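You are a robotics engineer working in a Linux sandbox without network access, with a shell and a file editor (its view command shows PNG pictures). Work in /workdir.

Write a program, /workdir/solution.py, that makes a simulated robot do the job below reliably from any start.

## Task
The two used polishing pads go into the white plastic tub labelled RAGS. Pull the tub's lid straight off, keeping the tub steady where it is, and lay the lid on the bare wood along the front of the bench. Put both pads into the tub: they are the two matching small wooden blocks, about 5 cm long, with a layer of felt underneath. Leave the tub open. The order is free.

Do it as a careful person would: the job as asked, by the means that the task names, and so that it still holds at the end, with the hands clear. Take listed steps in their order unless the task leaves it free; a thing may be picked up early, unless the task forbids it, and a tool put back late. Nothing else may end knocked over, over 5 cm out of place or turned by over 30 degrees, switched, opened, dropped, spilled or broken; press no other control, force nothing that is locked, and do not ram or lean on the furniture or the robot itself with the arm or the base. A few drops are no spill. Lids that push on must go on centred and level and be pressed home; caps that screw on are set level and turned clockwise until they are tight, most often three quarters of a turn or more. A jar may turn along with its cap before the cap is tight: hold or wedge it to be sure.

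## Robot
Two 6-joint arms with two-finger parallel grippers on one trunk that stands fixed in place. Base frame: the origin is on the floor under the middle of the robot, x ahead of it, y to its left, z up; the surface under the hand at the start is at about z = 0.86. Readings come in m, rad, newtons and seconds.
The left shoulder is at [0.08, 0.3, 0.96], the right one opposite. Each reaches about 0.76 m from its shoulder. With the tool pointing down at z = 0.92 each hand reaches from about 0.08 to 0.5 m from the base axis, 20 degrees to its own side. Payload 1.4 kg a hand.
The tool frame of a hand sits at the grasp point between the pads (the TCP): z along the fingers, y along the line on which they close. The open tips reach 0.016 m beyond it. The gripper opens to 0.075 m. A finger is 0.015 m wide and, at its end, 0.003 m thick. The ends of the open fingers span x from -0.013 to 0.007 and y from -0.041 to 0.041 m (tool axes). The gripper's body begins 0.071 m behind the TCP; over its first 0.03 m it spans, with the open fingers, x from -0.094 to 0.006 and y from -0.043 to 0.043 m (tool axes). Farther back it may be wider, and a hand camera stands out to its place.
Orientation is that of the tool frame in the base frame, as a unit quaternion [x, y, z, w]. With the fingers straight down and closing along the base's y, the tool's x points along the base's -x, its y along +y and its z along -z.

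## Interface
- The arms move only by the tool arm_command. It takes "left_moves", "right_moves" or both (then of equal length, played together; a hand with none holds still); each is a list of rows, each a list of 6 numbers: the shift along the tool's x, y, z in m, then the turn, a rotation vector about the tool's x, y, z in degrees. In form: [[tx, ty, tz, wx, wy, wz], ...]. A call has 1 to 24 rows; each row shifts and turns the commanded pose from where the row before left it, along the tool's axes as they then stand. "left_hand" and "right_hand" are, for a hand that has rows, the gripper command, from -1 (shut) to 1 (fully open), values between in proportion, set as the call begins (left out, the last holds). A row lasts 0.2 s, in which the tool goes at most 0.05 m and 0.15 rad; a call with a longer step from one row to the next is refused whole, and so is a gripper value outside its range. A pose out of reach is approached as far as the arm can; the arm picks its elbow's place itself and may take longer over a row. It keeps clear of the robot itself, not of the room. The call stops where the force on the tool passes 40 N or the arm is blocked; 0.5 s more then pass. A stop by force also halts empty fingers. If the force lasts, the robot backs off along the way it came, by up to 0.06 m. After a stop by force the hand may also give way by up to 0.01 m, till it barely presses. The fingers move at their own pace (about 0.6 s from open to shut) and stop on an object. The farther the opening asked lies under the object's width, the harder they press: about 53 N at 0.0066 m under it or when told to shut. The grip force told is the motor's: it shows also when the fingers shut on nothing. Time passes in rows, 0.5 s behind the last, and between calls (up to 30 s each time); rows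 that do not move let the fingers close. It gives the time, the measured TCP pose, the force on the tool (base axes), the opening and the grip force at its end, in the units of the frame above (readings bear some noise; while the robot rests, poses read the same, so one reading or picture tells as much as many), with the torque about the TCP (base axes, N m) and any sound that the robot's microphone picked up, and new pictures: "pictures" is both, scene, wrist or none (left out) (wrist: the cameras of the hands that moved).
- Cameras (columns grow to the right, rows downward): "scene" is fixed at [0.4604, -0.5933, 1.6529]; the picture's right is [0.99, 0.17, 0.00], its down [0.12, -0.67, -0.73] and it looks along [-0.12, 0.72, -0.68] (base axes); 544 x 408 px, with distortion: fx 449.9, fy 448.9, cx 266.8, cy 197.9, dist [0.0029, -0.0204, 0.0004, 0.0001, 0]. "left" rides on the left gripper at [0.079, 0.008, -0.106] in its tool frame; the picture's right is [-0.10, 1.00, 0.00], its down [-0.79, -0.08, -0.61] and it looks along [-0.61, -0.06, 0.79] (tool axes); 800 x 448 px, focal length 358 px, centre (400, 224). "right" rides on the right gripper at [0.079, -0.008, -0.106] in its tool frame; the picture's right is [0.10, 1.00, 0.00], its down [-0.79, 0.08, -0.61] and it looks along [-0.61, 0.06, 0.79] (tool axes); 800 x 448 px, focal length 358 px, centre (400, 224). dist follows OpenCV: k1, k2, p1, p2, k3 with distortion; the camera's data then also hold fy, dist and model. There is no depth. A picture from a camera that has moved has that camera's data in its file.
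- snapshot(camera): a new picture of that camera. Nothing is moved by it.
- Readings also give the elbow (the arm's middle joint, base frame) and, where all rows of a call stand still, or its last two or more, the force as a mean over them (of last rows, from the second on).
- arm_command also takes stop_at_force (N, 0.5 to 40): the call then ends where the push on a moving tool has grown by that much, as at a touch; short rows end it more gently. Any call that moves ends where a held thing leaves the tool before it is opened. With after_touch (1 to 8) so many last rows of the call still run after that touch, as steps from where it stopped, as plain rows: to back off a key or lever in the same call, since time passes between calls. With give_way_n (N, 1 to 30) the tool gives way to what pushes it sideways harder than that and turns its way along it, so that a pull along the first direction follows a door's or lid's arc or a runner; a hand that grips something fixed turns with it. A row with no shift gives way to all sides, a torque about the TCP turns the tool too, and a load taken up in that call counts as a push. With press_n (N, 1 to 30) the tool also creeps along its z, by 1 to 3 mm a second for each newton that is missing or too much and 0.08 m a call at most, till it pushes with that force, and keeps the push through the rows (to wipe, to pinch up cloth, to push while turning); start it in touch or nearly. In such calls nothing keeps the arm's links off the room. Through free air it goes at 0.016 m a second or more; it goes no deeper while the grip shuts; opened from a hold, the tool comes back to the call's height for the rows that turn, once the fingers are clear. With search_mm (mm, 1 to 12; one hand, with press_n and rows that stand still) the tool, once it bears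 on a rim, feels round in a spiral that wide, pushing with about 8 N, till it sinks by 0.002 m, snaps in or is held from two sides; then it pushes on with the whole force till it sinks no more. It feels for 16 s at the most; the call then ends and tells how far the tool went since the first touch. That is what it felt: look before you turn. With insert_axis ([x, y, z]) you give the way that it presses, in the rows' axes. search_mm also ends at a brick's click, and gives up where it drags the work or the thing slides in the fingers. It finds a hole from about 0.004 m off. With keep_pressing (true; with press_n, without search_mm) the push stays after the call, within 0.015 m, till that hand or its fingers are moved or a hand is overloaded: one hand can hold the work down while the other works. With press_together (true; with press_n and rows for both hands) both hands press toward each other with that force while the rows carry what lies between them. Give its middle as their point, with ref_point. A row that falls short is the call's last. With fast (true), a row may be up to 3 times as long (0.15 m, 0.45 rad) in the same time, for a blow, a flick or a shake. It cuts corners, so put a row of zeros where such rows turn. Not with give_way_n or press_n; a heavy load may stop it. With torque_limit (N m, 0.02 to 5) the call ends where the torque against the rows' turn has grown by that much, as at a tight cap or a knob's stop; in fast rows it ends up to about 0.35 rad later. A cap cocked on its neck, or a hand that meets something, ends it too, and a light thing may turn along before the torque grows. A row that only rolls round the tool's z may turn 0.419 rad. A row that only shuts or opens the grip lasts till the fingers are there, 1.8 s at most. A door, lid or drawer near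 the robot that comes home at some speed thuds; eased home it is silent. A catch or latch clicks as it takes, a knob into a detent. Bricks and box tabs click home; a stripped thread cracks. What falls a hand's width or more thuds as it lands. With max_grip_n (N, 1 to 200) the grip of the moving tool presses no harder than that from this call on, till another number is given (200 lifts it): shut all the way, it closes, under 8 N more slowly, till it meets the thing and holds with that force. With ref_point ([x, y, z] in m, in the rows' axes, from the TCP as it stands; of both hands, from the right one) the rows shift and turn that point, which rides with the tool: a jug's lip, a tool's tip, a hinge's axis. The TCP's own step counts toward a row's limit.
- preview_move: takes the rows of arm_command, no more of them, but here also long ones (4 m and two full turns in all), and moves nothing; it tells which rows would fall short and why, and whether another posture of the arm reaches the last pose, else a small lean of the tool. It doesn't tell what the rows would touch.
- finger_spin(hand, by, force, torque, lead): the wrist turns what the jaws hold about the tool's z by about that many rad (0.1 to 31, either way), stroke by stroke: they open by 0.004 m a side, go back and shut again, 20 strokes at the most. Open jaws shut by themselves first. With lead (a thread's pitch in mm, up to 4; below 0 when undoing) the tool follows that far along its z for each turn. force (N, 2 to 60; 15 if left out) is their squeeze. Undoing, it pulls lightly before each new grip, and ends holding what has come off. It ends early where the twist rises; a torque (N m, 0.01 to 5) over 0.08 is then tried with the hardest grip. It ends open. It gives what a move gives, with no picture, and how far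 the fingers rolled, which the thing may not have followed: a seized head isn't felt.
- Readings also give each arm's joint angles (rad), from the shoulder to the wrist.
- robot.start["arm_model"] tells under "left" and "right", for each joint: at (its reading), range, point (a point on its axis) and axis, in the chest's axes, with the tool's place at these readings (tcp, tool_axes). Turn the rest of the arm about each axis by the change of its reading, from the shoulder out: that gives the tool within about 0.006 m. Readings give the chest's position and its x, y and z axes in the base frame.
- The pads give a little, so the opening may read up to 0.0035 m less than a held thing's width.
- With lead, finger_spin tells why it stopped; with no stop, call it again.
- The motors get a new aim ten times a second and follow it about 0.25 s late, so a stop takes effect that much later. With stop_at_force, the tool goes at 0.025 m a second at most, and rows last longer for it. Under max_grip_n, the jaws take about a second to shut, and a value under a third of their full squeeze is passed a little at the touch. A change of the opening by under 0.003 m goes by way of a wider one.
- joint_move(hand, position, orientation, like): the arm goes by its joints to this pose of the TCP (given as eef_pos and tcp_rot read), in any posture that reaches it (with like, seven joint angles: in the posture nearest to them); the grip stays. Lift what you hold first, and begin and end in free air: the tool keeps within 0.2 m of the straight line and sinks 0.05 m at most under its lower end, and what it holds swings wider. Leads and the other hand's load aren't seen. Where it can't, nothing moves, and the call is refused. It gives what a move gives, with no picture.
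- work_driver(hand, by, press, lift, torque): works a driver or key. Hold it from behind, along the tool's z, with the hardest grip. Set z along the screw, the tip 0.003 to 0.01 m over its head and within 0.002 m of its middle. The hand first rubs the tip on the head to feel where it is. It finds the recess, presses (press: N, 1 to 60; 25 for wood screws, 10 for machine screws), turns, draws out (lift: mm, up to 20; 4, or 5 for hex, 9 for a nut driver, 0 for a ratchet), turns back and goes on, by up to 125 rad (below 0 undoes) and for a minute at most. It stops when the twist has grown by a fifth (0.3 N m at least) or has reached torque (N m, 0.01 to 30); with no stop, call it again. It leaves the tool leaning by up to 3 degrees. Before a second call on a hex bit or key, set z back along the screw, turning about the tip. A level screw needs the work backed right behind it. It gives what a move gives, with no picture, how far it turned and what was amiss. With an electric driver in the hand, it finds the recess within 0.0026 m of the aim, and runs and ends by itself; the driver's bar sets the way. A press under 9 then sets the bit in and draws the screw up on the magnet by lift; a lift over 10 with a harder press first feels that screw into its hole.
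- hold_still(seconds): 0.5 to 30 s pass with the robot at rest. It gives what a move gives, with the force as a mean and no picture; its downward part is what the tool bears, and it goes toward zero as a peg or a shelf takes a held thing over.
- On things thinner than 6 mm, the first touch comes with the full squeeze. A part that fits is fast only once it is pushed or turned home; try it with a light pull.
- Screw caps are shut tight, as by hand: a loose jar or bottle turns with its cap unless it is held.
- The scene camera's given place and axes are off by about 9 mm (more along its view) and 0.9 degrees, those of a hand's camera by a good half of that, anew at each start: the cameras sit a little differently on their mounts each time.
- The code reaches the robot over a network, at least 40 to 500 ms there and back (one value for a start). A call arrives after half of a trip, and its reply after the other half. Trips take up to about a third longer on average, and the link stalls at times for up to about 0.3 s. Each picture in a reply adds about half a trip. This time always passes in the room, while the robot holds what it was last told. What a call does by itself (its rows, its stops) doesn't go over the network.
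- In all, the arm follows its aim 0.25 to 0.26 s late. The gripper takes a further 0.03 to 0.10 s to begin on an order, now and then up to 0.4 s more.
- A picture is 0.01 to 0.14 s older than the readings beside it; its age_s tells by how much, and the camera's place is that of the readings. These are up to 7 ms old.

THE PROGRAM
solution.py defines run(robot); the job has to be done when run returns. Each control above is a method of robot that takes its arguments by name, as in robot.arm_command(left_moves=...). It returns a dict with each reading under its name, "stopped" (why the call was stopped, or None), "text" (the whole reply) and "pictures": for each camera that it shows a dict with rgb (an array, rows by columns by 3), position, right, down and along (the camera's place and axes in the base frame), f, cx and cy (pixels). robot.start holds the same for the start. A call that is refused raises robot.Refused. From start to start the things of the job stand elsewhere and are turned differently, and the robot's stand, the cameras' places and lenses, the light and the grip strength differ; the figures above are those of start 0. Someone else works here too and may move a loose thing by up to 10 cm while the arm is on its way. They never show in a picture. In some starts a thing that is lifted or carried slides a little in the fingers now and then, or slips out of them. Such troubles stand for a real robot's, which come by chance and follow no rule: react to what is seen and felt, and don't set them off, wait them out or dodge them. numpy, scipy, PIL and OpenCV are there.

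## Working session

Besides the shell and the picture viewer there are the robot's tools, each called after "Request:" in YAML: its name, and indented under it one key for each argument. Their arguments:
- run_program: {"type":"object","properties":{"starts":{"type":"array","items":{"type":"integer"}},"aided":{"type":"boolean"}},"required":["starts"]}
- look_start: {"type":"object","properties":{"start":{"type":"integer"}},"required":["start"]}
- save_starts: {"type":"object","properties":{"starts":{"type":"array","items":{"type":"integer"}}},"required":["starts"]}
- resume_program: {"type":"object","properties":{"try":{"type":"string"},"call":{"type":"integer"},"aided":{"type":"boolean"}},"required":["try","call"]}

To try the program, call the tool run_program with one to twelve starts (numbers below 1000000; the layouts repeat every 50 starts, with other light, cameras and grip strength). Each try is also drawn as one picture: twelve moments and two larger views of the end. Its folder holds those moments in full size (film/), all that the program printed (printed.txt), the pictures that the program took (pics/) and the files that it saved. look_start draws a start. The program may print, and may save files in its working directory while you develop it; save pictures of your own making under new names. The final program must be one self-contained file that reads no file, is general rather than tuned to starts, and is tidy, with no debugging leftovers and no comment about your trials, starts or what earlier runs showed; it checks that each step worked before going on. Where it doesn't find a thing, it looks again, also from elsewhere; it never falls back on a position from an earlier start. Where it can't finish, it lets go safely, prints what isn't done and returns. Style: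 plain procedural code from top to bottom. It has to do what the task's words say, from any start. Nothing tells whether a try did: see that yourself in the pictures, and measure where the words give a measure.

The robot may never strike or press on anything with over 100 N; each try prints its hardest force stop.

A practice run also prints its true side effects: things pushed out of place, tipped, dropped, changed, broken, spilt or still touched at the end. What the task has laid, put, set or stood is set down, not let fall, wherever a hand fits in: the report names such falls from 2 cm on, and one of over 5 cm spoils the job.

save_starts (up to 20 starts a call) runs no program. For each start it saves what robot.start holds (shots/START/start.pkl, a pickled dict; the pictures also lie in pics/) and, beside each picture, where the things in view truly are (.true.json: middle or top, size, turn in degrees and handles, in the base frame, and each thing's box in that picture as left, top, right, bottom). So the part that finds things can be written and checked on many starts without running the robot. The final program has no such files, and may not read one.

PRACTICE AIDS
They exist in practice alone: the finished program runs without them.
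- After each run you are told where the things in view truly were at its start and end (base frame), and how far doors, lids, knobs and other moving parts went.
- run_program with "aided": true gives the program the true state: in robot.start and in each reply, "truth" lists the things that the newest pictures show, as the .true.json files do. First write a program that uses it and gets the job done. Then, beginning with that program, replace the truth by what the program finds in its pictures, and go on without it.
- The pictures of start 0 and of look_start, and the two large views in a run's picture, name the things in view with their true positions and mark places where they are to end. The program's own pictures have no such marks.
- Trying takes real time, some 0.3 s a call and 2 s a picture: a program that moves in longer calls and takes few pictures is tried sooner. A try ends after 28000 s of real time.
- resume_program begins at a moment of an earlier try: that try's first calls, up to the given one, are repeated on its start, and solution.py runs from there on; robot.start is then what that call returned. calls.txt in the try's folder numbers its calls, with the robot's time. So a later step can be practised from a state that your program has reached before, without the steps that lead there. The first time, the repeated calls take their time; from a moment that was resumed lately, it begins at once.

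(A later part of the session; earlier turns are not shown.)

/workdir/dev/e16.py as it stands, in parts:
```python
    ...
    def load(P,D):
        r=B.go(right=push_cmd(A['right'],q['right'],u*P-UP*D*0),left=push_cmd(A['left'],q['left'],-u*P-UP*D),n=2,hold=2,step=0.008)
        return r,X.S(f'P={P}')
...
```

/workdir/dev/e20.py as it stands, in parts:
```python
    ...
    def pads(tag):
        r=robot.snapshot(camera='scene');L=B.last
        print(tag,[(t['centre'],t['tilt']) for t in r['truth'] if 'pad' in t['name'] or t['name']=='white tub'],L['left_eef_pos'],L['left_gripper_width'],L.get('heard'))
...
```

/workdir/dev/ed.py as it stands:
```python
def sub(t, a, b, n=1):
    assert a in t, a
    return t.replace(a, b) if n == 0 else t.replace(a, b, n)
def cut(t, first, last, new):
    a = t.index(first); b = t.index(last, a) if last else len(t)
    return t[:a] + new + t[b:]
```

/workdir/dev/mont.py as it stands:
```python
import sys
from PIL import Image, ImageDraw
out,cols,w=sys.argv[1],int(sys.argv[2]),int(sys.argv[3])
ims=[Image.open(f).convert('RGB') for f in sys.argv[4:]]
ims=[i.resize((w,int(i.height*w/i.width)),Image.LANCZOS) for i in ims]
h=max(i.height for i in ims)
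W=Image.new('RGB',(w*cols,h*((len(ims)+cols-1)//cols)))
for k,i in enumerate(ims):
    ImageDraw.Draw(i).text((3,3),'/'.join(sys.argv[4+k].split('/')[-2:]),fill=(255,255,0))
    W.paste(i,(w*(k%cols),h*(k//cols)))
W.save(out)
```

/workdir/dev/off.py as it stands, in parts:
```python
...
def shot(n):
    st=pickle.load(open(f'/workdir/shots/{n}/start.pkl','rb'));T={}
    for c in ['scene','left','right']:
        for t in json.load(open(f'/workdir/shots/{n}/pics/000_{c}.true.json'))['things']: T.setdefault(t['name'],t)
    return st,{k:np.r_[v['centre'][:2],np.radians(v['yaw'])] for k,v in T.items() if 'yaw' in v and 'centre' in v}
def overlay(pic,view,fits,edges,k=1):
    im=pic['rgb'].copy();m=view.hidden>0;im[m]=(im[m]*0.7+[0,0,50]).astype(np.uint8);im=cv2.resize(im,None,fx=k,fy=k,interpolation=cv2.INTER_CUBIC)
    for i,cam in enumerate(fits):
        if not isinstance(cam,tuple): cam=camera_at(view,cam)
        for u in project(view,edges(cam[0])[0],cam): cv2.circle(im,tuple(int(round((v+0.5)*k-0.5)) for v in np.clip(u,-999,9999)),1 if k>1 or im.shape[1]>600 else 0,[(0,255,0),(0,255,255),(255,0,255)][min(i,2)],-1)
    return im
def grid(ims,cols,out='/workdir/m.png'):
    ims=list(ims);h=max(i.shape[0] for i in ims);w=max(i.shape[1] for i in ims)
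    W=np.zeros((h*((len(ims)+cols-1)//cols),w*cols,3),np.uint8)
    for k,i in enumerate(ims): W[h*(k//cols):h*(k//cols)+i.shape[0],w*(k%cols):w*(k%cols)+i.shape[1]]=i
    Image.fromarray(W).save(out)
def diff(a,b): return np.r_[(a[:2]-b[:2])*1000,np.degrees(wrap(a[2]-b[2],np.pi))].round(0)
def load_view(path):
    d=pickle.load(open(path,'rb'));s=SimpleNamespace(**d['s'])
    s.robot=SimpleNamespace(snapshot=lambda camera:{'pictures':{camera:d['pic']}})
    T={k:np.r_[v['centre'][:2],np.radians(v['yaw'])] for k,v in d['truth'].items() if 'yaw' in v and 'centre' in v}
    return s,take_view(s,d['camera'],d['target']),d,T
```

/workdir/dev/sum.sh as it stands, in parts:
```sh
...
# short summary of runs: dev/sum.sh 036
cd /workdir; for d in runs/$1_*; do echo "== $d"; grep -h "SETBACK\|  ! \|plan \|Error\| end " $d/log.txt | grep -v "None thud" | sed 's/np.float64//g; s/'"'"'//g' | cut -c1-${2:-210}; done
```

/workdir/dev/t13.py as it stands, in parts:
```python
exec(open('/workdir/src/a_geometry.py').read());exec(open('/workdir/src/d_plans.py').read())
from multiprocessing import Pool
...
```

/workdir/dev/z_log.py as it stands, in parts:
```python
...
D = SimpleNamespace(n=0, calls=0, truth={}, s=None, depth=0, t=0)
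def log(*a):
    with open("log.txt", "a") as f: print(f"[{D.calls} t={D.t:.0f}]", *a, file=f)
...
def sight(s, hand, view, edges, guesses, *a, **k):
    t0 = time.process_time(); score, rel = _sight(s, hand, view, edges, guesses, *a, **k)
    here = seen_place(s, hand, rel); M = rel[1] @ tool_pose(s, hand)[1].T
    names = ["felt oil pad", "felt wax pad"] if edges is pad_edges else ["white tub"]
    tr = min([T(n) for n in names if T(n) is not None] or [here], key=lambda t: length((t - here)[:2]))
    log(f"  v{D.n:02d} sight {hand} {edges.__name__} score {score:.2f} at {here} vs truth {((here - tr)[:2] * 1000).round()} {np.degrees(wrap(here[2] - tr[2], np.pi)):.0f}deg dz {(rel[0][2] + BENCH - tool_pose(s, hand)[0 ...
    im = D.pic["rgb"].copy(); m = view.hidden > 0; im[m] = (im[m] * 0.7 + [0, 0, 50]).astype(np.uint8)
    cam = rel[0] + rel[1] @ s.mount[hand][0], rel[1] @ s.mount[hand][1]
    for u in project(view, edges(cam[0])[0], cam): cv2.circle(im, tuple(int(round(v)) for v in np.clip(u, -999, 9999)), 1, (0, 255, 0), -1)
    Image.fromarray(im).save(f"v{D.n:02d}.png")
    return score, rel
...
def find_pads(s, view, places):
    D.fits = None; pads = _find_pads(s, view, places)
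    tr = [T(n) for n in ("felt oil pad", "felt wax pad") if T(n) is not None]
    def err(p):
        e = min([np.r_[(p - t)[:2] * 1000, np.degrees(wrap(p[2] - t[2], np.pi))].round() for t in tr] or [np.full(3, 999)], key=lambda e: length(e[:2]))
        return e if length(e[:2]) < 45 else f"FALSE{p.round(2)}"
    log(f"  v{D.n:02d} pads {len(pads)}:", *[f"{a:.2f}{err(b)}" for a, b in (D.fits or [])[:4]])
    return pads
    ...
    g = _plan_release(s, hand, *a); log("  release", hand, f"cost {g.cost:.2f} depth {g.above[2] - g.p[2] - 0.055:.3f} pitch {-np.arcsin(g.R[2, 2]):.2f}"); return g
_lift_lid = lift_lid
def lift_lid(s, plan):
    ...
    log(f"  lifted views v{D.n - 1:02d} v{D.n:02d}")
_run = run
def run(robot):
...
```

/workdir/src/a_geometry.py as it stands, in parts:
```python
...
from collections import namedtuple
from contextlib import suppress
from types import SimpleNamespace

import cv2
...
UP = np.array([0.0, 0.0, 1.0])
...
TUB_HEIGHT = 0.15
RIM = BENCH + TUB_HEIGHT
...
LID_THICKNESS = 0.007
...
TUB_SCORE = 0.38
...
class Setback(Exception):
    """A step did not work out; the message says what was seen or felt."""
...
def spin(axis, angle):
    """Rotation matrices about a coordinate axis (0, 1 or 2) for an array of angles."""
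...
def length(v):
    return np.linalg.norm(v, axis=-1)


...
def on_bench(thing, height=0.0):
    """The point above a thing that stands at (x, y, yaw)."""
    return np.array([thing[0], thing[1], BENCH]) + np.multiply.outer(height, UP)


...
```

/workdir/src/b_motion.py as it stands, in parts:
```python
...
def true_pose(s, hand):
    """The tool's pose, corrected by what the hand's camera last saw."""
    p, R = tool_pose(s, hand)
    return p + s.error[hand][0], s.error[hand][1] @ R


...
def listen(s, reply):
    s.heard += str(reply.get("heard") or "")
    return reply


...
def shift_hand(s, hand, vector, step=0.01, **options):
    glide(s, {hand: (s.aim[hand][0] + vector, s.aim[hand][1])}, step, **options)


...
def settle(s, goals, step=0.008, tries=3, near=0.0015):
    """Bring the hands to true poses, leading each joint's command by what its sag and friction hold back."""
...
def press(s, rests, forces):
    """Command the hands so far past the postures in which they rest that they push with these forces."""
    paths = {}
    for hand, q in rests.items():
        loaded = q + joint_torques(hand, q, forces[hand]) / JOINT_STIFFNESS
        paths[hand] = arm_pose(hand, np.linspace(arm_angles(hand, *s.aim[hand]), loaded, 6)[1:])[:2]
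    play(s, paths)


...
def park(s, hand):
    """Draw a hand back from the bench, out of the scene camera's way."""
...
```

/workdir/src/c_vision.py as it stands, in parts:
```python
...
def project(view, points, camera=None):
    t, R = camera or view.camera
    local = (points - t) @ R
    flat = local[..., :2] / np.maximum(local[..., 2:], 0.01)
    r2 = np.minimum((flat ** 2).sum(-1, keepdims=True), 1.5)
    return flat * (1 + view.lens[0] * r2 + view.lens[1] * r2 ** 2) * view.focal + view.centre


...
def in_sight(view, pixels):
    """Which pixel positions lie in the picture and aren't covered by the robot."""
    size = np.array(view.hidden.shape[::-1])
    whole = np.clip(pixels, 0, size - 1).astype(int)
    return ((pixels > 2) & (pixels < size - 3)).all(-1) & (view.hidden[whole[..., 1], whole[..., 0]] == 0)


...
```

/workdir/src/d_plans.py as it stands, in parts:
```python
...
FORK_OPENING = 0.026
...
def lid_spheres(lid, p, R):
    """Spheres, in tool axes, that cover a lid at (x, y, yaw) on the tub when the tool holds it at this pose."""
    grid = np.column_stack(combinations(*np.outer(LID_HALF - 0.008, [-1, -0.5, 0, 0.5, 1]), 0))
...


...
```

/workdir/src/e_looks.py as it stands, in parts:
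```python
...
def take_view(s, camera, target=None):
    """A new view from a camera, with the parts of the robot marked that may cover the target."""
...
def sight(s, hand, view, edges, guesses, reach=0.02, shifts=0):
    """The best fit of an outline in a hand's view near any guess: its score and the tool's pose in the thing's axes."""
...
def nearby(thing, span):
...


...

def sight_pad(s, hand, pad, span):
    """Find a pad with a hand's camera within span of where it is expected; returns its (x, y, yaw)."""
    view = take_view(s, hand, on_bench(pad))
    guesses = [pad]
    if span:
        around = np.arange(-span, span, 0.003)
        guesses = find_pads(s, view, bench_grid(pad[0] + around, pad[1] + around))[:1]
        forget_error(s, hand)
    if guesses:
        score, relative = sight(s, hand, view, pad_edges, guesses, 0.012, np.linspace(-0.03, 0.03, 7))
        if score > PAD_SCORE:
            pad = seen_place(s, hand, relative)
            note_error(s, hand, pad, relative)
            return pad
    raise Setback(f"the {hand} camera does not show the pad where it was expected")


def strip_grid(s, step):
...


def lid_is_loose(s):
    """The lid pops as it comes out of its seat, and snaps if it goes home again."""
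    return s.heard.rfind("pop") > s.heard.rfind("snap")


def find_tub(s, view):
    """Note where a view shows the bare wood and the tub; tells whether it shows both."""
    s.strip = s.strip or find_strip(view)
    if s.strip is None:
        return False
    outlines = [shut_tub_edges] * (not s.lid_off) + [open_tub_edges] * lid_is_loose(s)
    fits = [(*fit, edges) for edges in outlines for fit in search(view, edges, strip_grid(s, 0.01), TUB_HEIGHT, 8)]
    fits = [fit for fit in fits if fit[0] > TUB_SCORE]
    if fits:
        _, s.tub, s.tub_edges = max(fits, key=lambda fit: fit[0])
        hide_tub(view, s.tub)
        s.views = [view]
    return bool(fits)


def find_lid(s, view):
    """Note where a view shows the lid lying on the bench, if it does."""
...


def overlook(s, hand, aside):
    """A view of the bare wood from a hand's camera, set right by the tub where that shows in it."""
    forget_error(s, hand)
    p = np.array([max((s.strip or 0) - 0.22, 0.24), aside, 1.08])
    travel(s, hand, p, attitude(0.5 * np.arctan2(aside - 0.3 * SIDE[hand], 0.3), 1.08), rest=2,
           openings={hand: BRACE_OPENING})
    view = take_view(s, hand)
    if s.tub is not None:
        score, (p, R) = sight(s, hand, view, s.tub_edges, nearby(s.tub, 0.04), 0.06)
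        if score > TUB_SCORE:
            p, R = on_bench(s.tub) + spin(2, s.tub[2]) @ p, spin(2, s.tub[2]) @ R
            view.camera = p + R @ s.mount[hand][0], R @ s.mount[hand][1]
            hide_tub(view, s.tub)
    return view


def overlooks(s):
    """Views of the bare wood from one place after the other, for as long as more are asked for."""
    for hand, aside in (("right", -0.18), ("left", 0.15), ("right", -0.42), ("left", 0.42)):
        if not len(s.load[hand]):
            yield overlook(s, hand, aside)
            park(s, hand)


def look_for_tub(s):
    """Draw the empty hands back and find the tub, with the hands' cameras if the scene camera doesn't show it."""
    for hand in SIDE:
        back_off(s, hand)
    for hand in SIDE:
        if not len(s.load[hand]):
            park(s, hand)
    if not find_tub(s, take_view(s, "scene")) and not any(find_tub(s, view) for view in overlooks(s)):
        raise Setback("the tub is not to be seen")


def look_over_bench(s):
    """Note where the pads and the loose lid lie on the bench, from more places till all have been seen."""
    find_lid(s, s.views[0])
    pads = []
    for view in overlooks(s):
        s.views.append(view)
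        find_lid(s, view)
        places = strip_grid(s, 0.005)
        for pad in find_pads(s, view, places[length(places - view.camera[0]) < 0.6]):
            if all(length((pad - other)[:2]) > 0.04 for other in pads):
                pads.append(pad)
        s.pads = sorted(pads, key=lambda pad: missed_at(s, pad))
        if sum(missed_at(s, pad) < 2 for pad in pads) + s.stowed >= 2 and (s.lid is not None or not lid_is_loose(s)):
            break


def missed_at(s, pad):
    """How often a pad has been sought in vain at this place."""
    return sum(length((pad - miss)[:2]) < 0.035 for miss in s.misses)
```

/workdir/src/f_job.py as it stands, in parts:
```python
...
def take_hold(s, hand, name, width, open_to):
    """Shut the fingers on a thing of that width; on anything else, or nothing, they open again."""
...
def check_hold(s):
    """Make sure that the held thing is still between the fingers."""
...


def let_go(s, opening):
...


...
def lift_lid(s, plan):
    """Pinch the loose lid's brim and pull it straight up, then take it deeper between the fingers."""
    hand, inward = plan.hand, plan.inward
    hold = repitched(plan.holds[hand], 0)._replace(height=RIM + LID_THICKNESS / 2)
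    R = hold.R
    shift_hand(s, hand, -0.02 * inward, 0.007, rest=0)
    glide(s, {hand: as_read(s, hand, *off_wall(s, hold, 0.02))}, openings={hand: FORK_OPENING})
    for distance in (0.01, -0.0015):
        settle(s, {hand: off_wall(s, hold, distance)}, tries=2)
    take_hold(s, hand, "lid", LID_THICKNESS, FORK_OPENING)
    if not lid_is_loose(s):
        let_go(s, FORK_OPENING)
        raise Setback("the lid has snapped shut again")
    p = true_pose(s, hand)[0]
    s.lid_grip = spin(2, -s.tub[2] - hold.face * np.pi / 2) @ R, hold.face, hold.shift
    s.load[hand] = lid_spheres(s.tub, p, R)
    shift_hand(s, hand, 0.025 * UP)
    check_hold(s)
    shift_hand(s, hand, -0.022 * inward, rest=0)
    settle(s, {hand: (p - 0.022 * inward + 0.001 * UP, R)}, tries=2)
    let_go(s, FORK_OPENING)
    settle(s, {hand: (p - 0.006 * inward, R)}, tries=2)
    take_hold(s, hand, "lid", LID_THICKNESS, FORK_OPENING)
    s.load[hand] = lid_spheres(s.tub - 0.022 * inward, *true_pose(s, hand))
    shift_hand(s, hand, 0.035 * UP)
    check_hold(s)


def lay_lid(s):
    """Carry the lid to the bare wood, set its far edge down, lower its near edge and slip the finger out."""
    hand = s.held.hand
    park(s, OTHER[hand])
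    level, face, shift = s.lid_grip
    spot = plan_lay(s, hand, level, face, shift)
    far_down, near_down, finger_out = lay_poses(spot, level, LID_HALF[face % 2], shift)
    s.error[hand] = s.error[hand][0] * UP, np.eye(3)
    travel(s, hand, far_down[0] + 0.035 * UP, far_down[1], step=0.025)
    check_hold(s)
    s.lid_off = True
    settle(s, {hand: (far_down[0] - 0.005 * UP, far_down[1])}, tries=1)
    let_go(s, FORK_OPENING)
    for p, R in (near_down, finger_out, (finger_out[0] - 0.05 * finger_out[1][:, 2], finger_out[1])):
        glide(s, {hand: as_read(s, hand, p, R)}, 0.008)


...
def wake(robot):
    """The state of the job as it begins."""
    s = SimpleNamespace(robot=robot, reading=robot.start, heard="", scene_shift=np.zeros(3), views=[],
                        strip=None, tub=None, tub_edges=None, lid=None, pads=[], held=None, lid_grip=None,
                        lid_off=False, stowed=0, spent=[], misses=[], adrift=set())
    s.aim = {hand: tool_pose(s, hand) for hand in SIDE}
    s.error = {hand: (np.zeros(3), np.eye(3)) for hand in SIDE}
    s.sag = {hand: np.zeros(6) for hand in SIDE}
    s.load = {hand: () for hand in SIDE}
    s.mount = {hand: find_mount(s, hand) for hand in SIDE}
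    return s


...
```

```bash
cd /workdir && sed 's/np.float64//g; s/array//g' runs/041_start14/log.txt | grep -v "settle\|press\|release\|grasp" | cut -c1-190
```

```text
[1 t=0]   v01 search shut_tub_edges [0.69, 0.35, 0.27] [0.594 0.041 2.932]
[2 t=2] look_for_tub
[5 t=8]   v02 search shut_tub_edges [0.69, 0.35, 0.27] [0.594 0.041 2.932]
[5 t=8] look_over_bench
[7 t=11]   v03 sight right shut_tub_edges score 0.57 at [0.595 0.085 2.985] vs truth [-14.  22.] 2deg dz 1.3 tilt 6.2 (0.7s)
[7 t=11]   v03 pads 1: 0.41[-10. -25.   6.] 0.30[ -8. -22.   7.] 0.20[-3. 29. 56.] 0.19FALSE[0.55 0.17 1.61]
[10 t=18]   v04 sight left shut_tub_edges score 0.52 at [0.611 0.049 2.92 ] vs truth [  2. -14.] -2deg dz 1.6 tilt 3.2 (1.0s)
[10 t=18]   v04 pads 2: 0.47[-22. -20.  -4.] 0.37[-17. -23.   3.] 0.28[-31. -19. -72.] 0.23FALSE[0.74 0.35 1.21]
[10 t=18]   plan 0.06 right {'right': (78, 'skew', 0, 'pitch', -0.06, 'roll', 1, 'shift', 0.0, 'half', 0.047), 'left': (-102, 'skew', 30, 'pitch', 0.1, 'roll', -1, 'shift', -0.0, 'half', 0.0
[10 t=18] brace_tub
[13 t=30]   v05 sight left shut_tub_edges score 0.55 at [0.604 0.057 2.949] vs truth [-5. -6.] -0deg dz -2.1 tilt 4.5 (1.0s)
[14 t=30]   v06 sight right shut_tub_edges score 0.57 at [0.585 0.071 2.962] vs truth [-24.   8.] 1deg dz -11.8 tilt 8.8 (0.9s)
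[17 t=36]   v07 sight left shut_tub_edges score 0.56 at [0.604 0.056 2.957] vs truth [-5. -7.] 0deg dz -3.8 tilt 4.8 (0.4s)
[18 t=36]   v08 sight right shut_tub_edges score 0.58 at [0.587 0.071 2.964] vs truth [-22.   8.] 1deg dz -12.7 tilt 8.5 (0.4s)
[19 t=36]   after brace_tub ite tub:[0.609, 0.063, 0.935]y-11t0 tub lid:[0.609, 0.063, 1.014]y-11t0 oil pad:[0.685, -0.065, 0.874]y-164t0 wax pad:[0.549, -0.109, 0.874]y-127t0 w [0.0036, 0.0
[19 t=36] loosen_lid
[27 t=49]   grip right 0.011 -> 0.0108 0.1 true tcp [0.585 0.002 1.002]
[28 t=50]    ! None pop
[28 t=50]   grip right 0.015 -> 0.0148 0.0 true tcp [0.585 0.002 1.001]
[30 t=54]    ! None snap
[32 t=56]   grip right 0.004 -> 0.0036 0.1 true tcp [ 0.584 -0.003  0.991]
[40 t=67]   grip right 0.011 -> 0.0112 0.1 true tcp [0.585 0.005 1.002]
[41 t=68]    ! None pop
[41 t=68]   grip right 0.015 -> 0.0148 0.0 true tcp [0.585 0.005 1.002]
[44 t=72]   after loosen_lid ite tub:[0.615, 0.064, 0.935]y-10t0 tub lid:[0.614, 0.064, 1.015]y-10t1 oil pad:[0.685, -0.065, 0.874]y-164t0 wax pad:[0.549, -0.109, 0.874]y-127t0 w [0.0036, 0.
[44 t=72] lift_lid
[51 t=81]   grip right 0 -> 0.0058 51.4 true tcp [0.584 0.004 1.016]
[56 t=88]   grip right 0.026 -> 0.0259 0.0 true tcp [ 0.58  -0.017  1.017]
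[59 t=92]   grip right 0 -> 0.0061 51.3 true tcp [ 0.584 -0.003  1.019]
[61 t=93]   after lift_lid ite tub:[0.61, 0.06, 0.935]y-10t0 tub lid:[0.615, 0.051, 1.027]y-10t3 oil pad:[0.685, -0.065, 0.874]y-164t0 wax pad:[0.549, -0.109, 0.874]y-127t0 w [0.0036, 0.0061
[63 t=93]   lifted views v09 v10
[63 t=93] lay_lid
[65 t=100]   lay at [ 0.591 -0.28   0.   ] strip 0.591
[68 t=108]   grip right 0.026 -> 0.0259 0.5 true tcp [ 0.561 -0.283  0.917]
[72 t=113]   after lay_lid ite tub:[0.61, 0.06, 0.935]y-10t0 tub lid:[0.612, -0.283, 0.863]y-90t0 oil pad:[0.685, -0.065, 0.874]y-164t0 wax pad:[0.549, -0.109, 0.874]y-127t0 w [0.0036, 0.025
[72 t=113] look_for_tub
[74 t=116]   v11 search open_tub_edges [0.63, 0.33, 0.32] [0.596 0.063 2.952]
[74 t=116] look_over_bench
[74 t=116]   v11 search lid_edges [0.4, 0.4, 0.4] [0.766 0.284 1.548]
[76 t=120]   v12 sight right open_tub_edges score 0.59 at [0.595 0.081 3.031] vs truth [-15.  21.] 4deg dz -10.1 tilt 5.1 (0.6s)
[76 t=120]   v12 search lid_edges [0.74, 0.42, 0.38] [ 0.588 -0.281  1.548]
[76 t=120]   v12 pads 1: 0.43[-18.   5.  -4.] 0.20[-17. -11.  76.] 0.19FALSE[ 0.68 -0.02  1.19] 0.18FALSE[0.49 0.11 1.41]
[79 t=128]   v13 sight left open_tub_edges score 0.52 at [0.61  0.048 2.964] vs truth [  0. -12.] -0deg dz -6.1 tilt 2.7 (0.8s)
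[79 t=128]   v13 pads 1: 0.41[-22.   4.  -5.] 0.26FALSE[0.74 0.37 1.94] 0.24FALSE[0.77 0.35 2.57] 0.22FALSE[0.74 0.42 2.78]
[82 t=134]   v14 sight right open_tub_edges score 0.29 at [ 0.678 -0.03   2.868] vs truth [ 68. -90.] -6deg dz -18.7 tilt 1.0 (0.4s)
[82 t=134]   v14 pads 1: 0.41[9. 6. 6.] 0.25FALSE[ 0.74 -0.25  1.62] 0.17FALSE[ 0.74 -0.29  2.52] 0.16FALSE[ 0.72 -0.17  1.25]
[85 t=139]   v15 sight left open_tub_edges score 0.27 at [0.683 0.101 3.066] vs truth [73. 41.] 6deg dz -11.2 tilt 1.6 (0.6s)
[85 t=139]   v15 pads 1: 0.31FALSE[0.64 0.3  1.48] 0.22FALSE[0.79 0.37 0.68] 0.17FALSE[0.71 0.27 0.48] 0.16FALSE[0.73 0.37 0.99]
[85 t=139] pick_pad
[88 t=146]   v16 pads 1: 0.40FALSE[ 0.57 -0.07  1.03] 0.28[  7.  23. -85.] 0.26FALSE[ 0.49 -0.07  1.64] 0.23FALSE[ 0.58 -0.07  1.08]
[88 t=146]   v16 sight right pad_edges score 0.44 at [ 0.558 -0.084  1.008] vs truth [ 9. 25.] 5deg dz -7.2 tilt 3.2 (0.2s)
[90 t=150]   v17 sight right pad_edges score 0.44 at [ 0.552 -0.096  1.003] vs truth [ 3. 13.] 4deg dz -12.1 tilt 3.4 (0.2s)
[93 t=155]   grip right 0 -> 0.0313 51.0 true tcp [ 0.55  -0.097  0.884]
[95 t=157]   after pick_pad ite tub:[0.61, 0.06, 0.935]y-10t0 tub lid:[0.612, -0.283, 0.863]y-90t0 oil pad:[0.685, -0.065, 0.874]y-164t0 wax pad:[0.535, -0.119, 0.907]y-126t2 w [0.0036, 0.03
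[95 t=157] stow_pad
[97 t=159]   v18 sight right open_tub_edges score 0.58 at [0.598 0.074 3.02 ] vs truth [-12.  14.] 3deg dz -13.4 tilt 5.7 (0.6s)
[101 t=169]    ! None thud
[101 t=169]   grip right 0.044 -> 0.0443 0.0 true tcp [0.59  0.073 1.019]
[103 t=170]   after stow_pad ite tub:[0.612, 0.058, 0.935]y-8t0 tub lid:[0.612, -0.283, 0.863]y-90t0 oil pad:[0.685, -0.065, 0.874]y-164t0 wax pad:[0.619, 0.042, 0.878]y-102t0 w [0.0036, 0.0
[103 t=170] look_for_tub
[105 t=175]   v19 search open_tub_edges [0.64, 0.33, 0.29] [0.598 0.061 2.979]
[105 t=175] look_over_bench
[107 t=179]   v20 sight right open_tub_edges score 0.57 at [0.598 0.08  3.049] vs truth [-14.  22.] 3deg dz -9.7 tilt 5.3 (0.8s)
[107 t=179]   v20 pads 0: 0.24FALSE[ 0.69 -0.01  1.41] 0.22FALSE[0.56 0.2  1.61] 0.17FALSE[0.49 0.11 1.42] 0.16FALSE[0.49 0.15 3.09]
[110 t=186]   v21 sight left open_tub_edges score 0.52 at [0.612 0.046 2.991] vs truth [ -0. -12.] -1deg dz -5.5 tilt 2.8 (0.9s)
[110 t=186]   v21 pads 0: 0.26FALSE[0.78 0.35 2.72] 0.22FALSE[0.75 0.37 2.15] 0.21FALSE[0.74 0.37 1.25] 0.19FALSE[0.74 0.42 3.08]
[113 t=193]   v22 sight right open_tub_edges score 0.29 at [ 0.692 -0.003  2.889] vs truth [ 80. -61.] -6deg dz -8.2 tilt 1.4 (0.6s)
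[113 t=193]   v22 pads 0: 0.23FALSE[ 0.5  -0.7   1.74] 0.20FALSE[ 0.74 -0.26  1.61] 0.17FALSE[ 0.74 -0.29  2.52] 0.17FALSE[ 0.73 -0.2   1.1 ]
[116 t=198]   v23 sight left open_tub_edges score 0.29 at [0.686 0.099 3.091] vs truth [74. 41.] 5deg dz -11.1 tilt 1.4 (0.7s)
[116 t=198]   v23 pads 0: 0.28FALSE[0.64 0.31 1.47] 0.24FALSE[0.78 0.37 0.99] 0.18FALSE[0.73 0.37 0.99] 0.17FALSE[0.71 0.28 0.79]
[117 t=202] end ite tub:[0.612, 0.058, 0.935]y-8t0 tub lid:[0.612, -0.283, 0.863]y-90t0 oil pad:[0.685, -0.065, 0.874]y-164t0 wax pad:[0.619, 0.042, 0.878]y-102t0
```

```bash
cd /workdir && cat dev/off.py && python3 dev/mont.py m.png 2 700 runs/041_start14/v04.png runs/041_start14/v20.png runs/041_start14/v21.png runs/041_start14/v22.png
```

```text
import glob,pickle,json,time,os,sys
for f in sorted(glob.glob('/workdir/src/[a-y]_*.py')): exec(compile(open(f).read(),f,'exec'))
from PIL import Image
np.set_printoptions(precision=3,suppress=True,linewidth=170)
def shot(n):
    st=pickle.load(open(f'/workdir/shots/{n}/start.pkl','rb'));T={}
    for c in ['scene','left','right']:
        for t in json.load(open(f'/workdir/shots/{n}/pics/000_{c}.true.json'))['things']: T.setdefault(t['name'],t)
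    return st,{k:np.r_[v['centre'][:2],np.radians(v['yaw'])] for k,v in T.items() if 'yaw' in v and 'centre' in v}
def overlay(pic,view,fits,edges,k=1):
    im=pic['rgb'].copy();m=view.hidden>0;im[m]=(im[m]*0.7+[0,0,50]).astype(np.uint8);im=cv2.resize(im,None,fx=k,fy=k,interpolation=cv2.INTER_CUBIC)
    for i,cam in enumerate(fits):
        if not isinstance(cam,tuple): cam=camera_at(view,cam)
        for u in project(view,edges(cam[0])[0],cam): cv2.circle(im,tuple(int(round((v+0.5)*k-0.5)) for v in np.clip(u,-999,9999)),1 if k>1 or im.shape[1]>600 else 0,[(0,255,0),(0,255,255),(255,0,255)][min(i,2)],-1)
    return im
def grid(ims,cols,out='/workdir/m.png'):
    ims=list(ims);h=max(i.shape[0] for i in ims);w=max(i.shape[1] for i in ims)
    W=np.zeros((h*((len(ims)+cols-1)//cols),w*cols,3),np.uint8)
    for k,i in enumerate(ims): W[h*(k//cols):h*(k//cols)+i.shape[0],w*(k%cols):w*(k%cols)+i.shape[1]]=i
    Image.fromarray(W).save(out)
def diff(a,b): return np.r_[(a[:2]-b[:2])*1000,np.degrees(wrap(a[2]-b[2],np.pi))].round(0)
def load_view(path):
    d=pickle.load(open(path,'rb'));s=SimpleNamespace(**d['s'])
    s.robot=SimpleNamespace(snapshot=lambda camera:{'pictures':{camera:d['pic']}})
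    T={k:np.r_[v['centre'][:2],np.radians(v['yaw'])] for k,v in d['truth'].items() if 'yaw' in v and 'centre' in v}
    return s,take_view(s,d['camera'],d['target']),d,T
```

View /workdir/m.png

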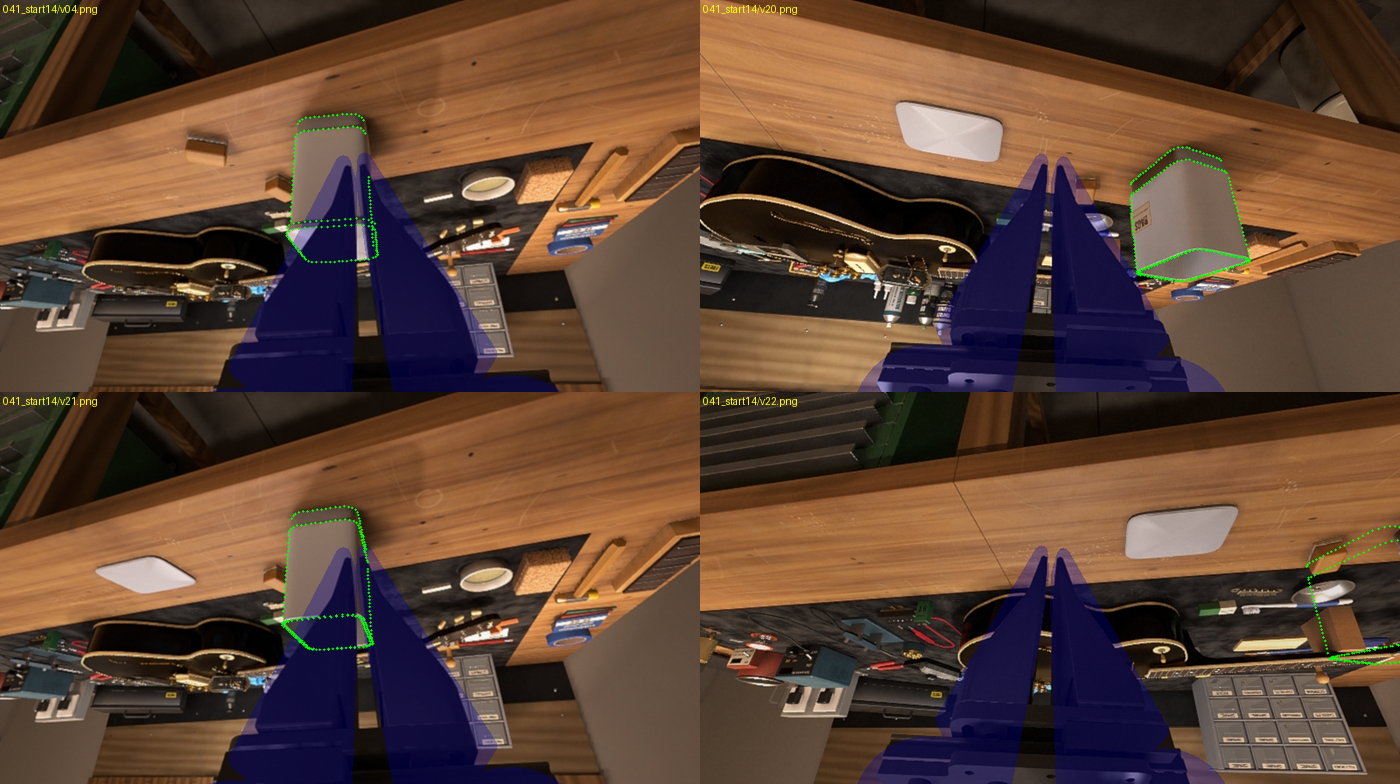

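```bash
cd /workdir && cat > dev/t40.py <<'E'
exec(open('/workdir/dev/off.py').read())
_search=search
def search(*a,**k):
    global F; F=_search(*a,**k); return F
for n in range(30):
    st,T=shot(n)
    robot=SimpleNamespace(start=st,snapshot=lambda camera:st)
    s=wake(robot); v=take_view(s,'scene')
    if not find_tub(s,v): print(n,'no tub'); continue
    off=(s.tub-T['white tub'])*[1,1,0]
    t0=time.time(); find_pads(s,v,strip_grid(s,0.005)); 
    tr=[T[k] for k in ('felt oil pad','felt wax pad') if k in T]
    vis=[bool(in_sight(v,project(v,on_bench(t+off,0.014)[None]))[0]) for t in tr]
    out=[]
    for sc,p in F[:4]:
        e=min([diff(p-off,t) for t in tr] or [np.full(3,999)],key=lambda e:length(e[:2]))
        out.append(f"{sc:.2f}"+(f"{e}" if length(e[:2])<35 else "F"))
    print(n,vis,*out,f"{time.time()-t0:.1f}s")
E
OMP_NUM_THREADS=1 python3 dev/t40.py
```

```text
0 [False, False] 0.37F 0.36F 0.28F 0.23F 0.3s
1 [True, True] 0.47[-3.  3. -3.] 0.37[0. 5. 5.] 0.29F 0.24F 0.4s
2 [True, True] 0.49[ 2.  4. -1.] 0.48[ 2.  4. -2.] 0.42F 0.41F 0.4s
3 [True, True] 0.44[-1. -0.  7.] 0.43[-0.  0.  8.] 0.35F 0.31[-18.  20.   5.] 0.4s
4 [True, True] 0.50[-6. -9. -3.] 0.42[-8. -5. -4.] 0.29[ 9. -8. -4.] 0.28F 0.3s
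5 [False, True] 0.36[4. 1. 5.] 0.34[-32.  -6. -14.] 0.30F 0.27F 0.4s
6 [True, False] 0.46[-0. -2.  3.] 0.30F 0.29F 0.22F 0.3s
7 [True, True] 0.54[ 2.  2. -0.] 0.38[ 1. -2. -7.] 0.32F 0.29F 0.3s
8 [True, True] 0.55[-5.  4. -5.] 0.48[-4.  7. -2.] 0.38F 0.25F 0.3s
9 [True, True] 0.57[2. 2. 2.] 0.40[-2.  4.  6.] 0.33F 0.30F 0.4s
10 no tub
11 [True, True] 0.48[-4. -3.  6.] 0.40[-2. -1.  4.] 0.22[ -8.   0. -19.] 0.21[ -7.   6. -41.] 0.3s
12 [True, True] 0.52[ 3. -3. -2.] 0.49[ 2. -5.  3.] 0.37F 0.30F 0.3s
13 [True, True] 0.53[ 2. -3.  2.] 0.42[-3. -2.  1.] 0.28F 0.26F 0.3s
14 [True, True] 0.51[0. 6. 3.] 0.44[-4.  3.  3.] 0.38F 0.24F 0.3s
15 [False, True] 0.45[ 1. -2. -1.] 0.40F 0.23F 0.23F 0.3s
16 [True, True] 0.41[-10.  12.  -3.] 0.41[-2.  2.  4.] 0.36[-2.  5. 14.] 0.29F 0.4s
17 [True, True] 0.52[ 1. -0. -1.] 0.42[-1.  0.  6.] 0.27F 0.26F 0.3s
18 [True, True] 0.52[ 1. -6.  3.] 0.50[ -0. -12.  -2.] 0.28[ 5. -2. -9.] 0.25F 0.3s
19 [True, False] 0.40[-2.  1. -1.] 0.24[-12.   9. -76.] 0.23F 0.22F 0.4s
20 [True, True] 0.38[ 2.  7. -1.] 0.24F 0.24[-21.  21. -86.] 0.20F 0.5s
21 [True, True] 0.48[ 1. -3.  0.] 0.45[-1. -3.  3.] 0.30F 0.22[  8.   6. -86.] 0.4s
22 [True, True] 0.48[-5.  7. -3.] 0.40[-1.  7.  3.] 0.40F 0.36F 0.5s
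23 [True, True] 0.49[-0.  0. -2.] 0.44[-1. -1.  5.] 0.33[ 4. -6.  1.] 0.27F 0.4s
24 [True, True] 0.51[-7. -1.  0.] 0.50[-7. -1. -2.] 0.49[-5.  1.  0.] 0.47[-5.  2. -5.] 0.4s
25 [True, True] 0.35F 0.29F 0.29[ 10. -28.  -2.] 0.28[ -7.  -7. -22.] 0.4s
26 [True, True] 0.52[ 3. -0. -3.] 0.44[ 3.  3. -5.] 0.27F 0.21F 0.4s
27 [True, True] 0.51[ 3. -0.  2.] 0.45[ 3. -1.  3.] 0.32[13.  8. 90.] 0.26[-4. 20. 83.] 0.4s
28 [True, True] 0.38[-1. -3. -2.] 0.30F 0.29F 0.27F 0.4s
29 [True, True] 0.52[ -5. -10.   0.] 0.43[-2. -6.  4.] 0.25[ -9. -13. -59.] 0.22[ 8.  3. 52.] 0.4s
```

```bash
cd /workdir && cat > dev/t41.py <<'E'
exec(open('/workdir/dev/off.py').read())
ims=[]
for f in sorted(glob.glob(f'/workdir/runs/{sys.argv[1]}/v*.pkl')):
    d=pickle.load(open(f,'rb'))
    if not d['stage'].startswith('lifted'): continue
    s,v,d,T=load_view(f); h=d['camera']
    out=[]
    for e in (open_tub_edges,shut_tub_edges):
        sc,rel=sight(s,h,v,e,nearby(s.tub,0.018),0.028)
        out.append(f"{e.__name__[:4]} {sc:.2f} z-rim {(rel[0][2]-TUB_HEIGHT)*1000:.1f} (believed {(true_pose(s,h)[0][2]-RIM)*1000:.1f})")
        if e is open_tub_edges: ims.append(overlay(d['pic'],v,[(rel[0]+rel[1]@s.mount[h][0],rel[1]@s.mount[h][1])],e))
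    print(f[14:],h,d['stage'],*out,d['truth']['white tub lid']['centre'][2])
grid([cv2.resize(i,None,fx=.8,fy=.8) for i in ims[:6]],2)
E
OMP_NUM_THREADS=1 python3 dev/t41.py '041*'
```

```text
041_start14/v09.pkl left lifted right open 0.54 z-rim -16.7 (believed -16.0) shut 0.49 z-rim -16.3 (believed -16.0) 1.027
041_start14/v10.pkl right lifted right open 0.51 z-rim 18.8 (believed 22.2) shut 0.54 z-rim 18.2 (believed 22.2) 1.027
```

View /workdir/m.png

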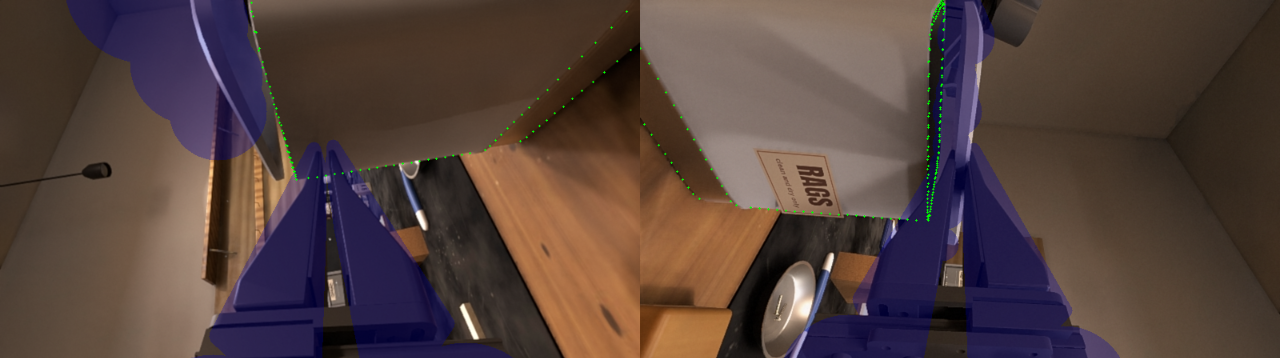

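```bash
cd /workdir && python3 - <<'E'
exec(open('dev/ed.py').read())
t=open('src/b_motion.py').read()
t=sub(t,'''    s.heard += str(reply.get("heard") or "")
    return reply
''','''    """Follow the lid by ear: it pops as it comes out of its seat, and snaps if it goes home again."""
    heard = str(reply.get("heard") or "")
    if "pop" in heard or "snap" in heard:
        s.lid_loose = heard.rfind("pop") > heard.rfind("snap")
    return reply
''')
open('src/b_motion.py','w').write(t)

t=open('src/e_looks.py').read()
t=cut(t,"def lid_is_loose(s):","def find_tub",'')
t=sub(t,"lid_is_loose(s)","s.lid_loose",0)
t=sub(t,"0.3), 1.08), rest=2,","0.3), 1.03), rest=2,")
t=cut(t,'''    for hand, aside in (("right", -0.18)''',"def look_for_tub",'''    for hand, asides in (("right", (-0.18, -0.34)), ("left", (0.12, 0.36))):
        if not len(s.load[hand]):
            for aside in asides:
                yield overlook(s, hand, aside)
            park(s, hand)


''')
t=cut(t,'''    find_lid(s, s.views[0])''',"def missed_at",'''    first, pads = s.views[0], []
    find_lid(s, first)
    for view in chain(overlooks(s), [first]):
        places = strip_grid(s, 0.005)
        if view is not first:
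            s.views.append(view)
            find_lid(s, view)
            places = places[length(places - view.camera[0]) < 0.6]
        for pad in find_pads(s, view, places):
            if all(length((pad - other)[:2]) > 0.04 for other in pads):
                pads.append(pad)
        s.pads = sorted(pads, key=lambda pad: missed_at(s, pad))
        if sum(missed_at(s, pad) < 2 for pad in pads) + s.stowed >= 2 and (s.lid is not None or not s.lid_loose):
            break


''')
t=sub(t,"def sight_pad(",'''def tub_came_along(s, hand):
    """Whether the camera of the hand that has lifted the lid shows the tub still right under it."""
    view = take_view(s, hand, on_bench(s.tub, TUB_HEIGHT))
    score, (p, _) = sight(s, hand, view, open_tub_edges, nearby(s.tub, 0.018), 0.028)
    return score > TUB_SCORE and p[2] < TUB_HEIGHT + 0.012


def sight_pad(''')
open('src/e_looks.py','w').write(t)

t=open('src/a_geometry.py').read()
t=sub(t,"from contextlib import suppress\n","from contextlib import suppress\nfrom itertools import chain\n")
open('src/a_geometry.py','w').write(t)
t=open('src/b_motion.py').read()
import re
t=re.sub(r'\bchain\b(?! of)','postures',t)
open('src/b_motion.py','w').write(t)
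t=open('src/c_vision.py').read()
t=re.sub(r'\bchain\b','outline',t)
open('src/c_vision.py','w').write(t)

t=open('src/f_job.py').read()
t=sub(t,"lid_is_loose(s)","s.lid_loose",0)
t=sub(t,'heard="", ','lid_loose=False, ')
t=cut(t,'''    if not s.lid_loose:
        let_go(s, FORK_OPENING)''',"def lay_lid",'''    p = true_pose(s, hand)[0]
    s.lid_grip = spin(2, -s.tub[2] - hold.face * np.pi / 2) @ R, hold.face, hold.shift
    s.load[hand] = lid_spheres(s.tub, p, R)
    if s.lid_loose:
        settle(s, {hand: (p + 0.026 * UP, R)}, tries=2, near=0.005)
        check_hold(s)
        s.lid_loose = not tub_came_along(s, hand)
    if not s.lid_loose:
        settle(s, {hand: (p, R)}, tries=2)
        let_go(s, FORK_OPENING)
        raise Setback("the lid has snapped shut again")
    shift_hand(s, hand, -0.022 * inward, rest=0)
    settle(s, {hand: (p - 0.022 * inward + 0.001 * UP, R)}, tries=2)
    let_go(s, FORK_OPENING)
    settle(s, {hand: (p - 0.006 * inward, R)}, tries=2)
    take_hold(s, hand, "lid", LID_THICKNESS, FORK_OPENING)
    s.load[hand] = lid_spheres(s.tub - 0.022 * inward, *true_pose(s, hand))
    settle(s, {hand: (p - 0.006 * inward + 0.04 * UP, R)}, tries=1)
    check_hold(s)


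''')
open('src/f_job.py','w').write(t)

t=open('dev/z_log.py').read()
t=cut(t,"_lift_lid = lift_lid","_run = run",'')
t=sub(t,'''log(f"  v{D.n:02d} sight {hand} {edges.__name__} score {score:.2f} at''','''log(f"  v{D.n:02d} sight {hand} {edges.__name__} score {score:.2f} h {rel[0][2]:.3f} at''')
open('dev/z_log.py','w').write(t)
E
grep -n "postures" src/b_motion.py; dev/build.sh dev/z_log.py
```

```text
106:    """Command the hands so far past the postures in which they rest that they push with these forces."""
115:    """How much of the room that it needs an arm has in these postures: 1 or more is enough."""
132:    """The shortest chain of postures from first to last that keeps as clear as its ends allow."""
140:        postures = np.vstack([np.linspace(first, middle, 13)[:-1], np.linspace(middle, last, 13)])
141:        spare = (clearance(s, hand, postures) - wanted).min()
151:def joint_path(hand, postures, step):
152:    """Tool poses along a chain of postures, evenly paced and at most step apart."""
153:    dense = np.vstack([np.linspace(a, b, 60) for a, b in zip(postures, postures[1:])])
163:    postures = route(s, hand, arm_angles(hand, *s.aim[hand]), arm_angles(hand, *as_read(s, hand, p, R)))
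164:    play(s, {hand: joint_path(hand, postures, step)}, **options)
1550 solution.py
```

Request:
run_program:
  starts: [14]
  aided: true

```text
start 14: the program ran to its end; ended at 196 s after 114 calls; force stops 0; side effects: none; picture: runs/042_start14/film.png
truly, at the start (base frame, m): white tub middle [0.609, 0.063, 0.935], turned -11.0 degrees; bench front strip top [0.605, -0.55, 0.86], turned -90.0 degrees; felt oil pad middle [0.685, -0.065, 0.874], turned -164.0 degrees; felt wax pad middle [0.549, -0.109, 0.874], turned -127.0 degrees; white tub lid middle [0.609, 0.063, 1.014], turned -11.0 degrees; oil dish middle [0.795, 0.28, 0.874], turned -90.0 degrees; sanding block middle [0.815, 0.37, 0.878], turned -2.0 degrees; guitar bridge middle [0.795, -0.115, 0.869], turned -10.0 degrees; bone nut blank middle [0.835, 0.195, 0.866], turned -82.0 degrees
truly, at the end (base frame, m): white tub middle [0.614, 0.068, 0.935], turned -10.0 degrees; bench front strip top [0.605, -0.55, 0.86], turned -90.0 degrees; felt oil pad middle [0.685, -0.065, 0.874], turned -164.0 degrees; white tub lid middle [0.605, -0.28, 0.863], turned -94.0 degrees
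truly, parts that move: pickup selector switch turns from -22 (shut) to 22 (open) degrees: -0 at the start, -0 to -0 on the way, -0 at the end; low E tuning key turns from 0 (shut) to 360 (open) degrees: -0 at the start, -0 to -0 on the way, -0 at the end; A tuning key turns from 0 (shut) to 360 (open) degrees: -0 at the start, -0 to -0 on the way, -0 at the end; D tuning key turns from 0 (shut) to 360 (open) degrees: -0 at the start, -0 to -0 on the way, -0 at the end; tailpiece turns from 0 (shut) to 110 (open) degrees: -0 at the start, -0 to -0 on the way, -0 at the end
Setback: the right camera does not show the pad where it was expected.
Setback: the right camera does not show the pad where it was expected.
Setback: the right camera does not show the pad where it was expected.
Setback: the right camera does not show the pad where it was expected.
Not done: 1 of the two pads did not get into the tub.
```

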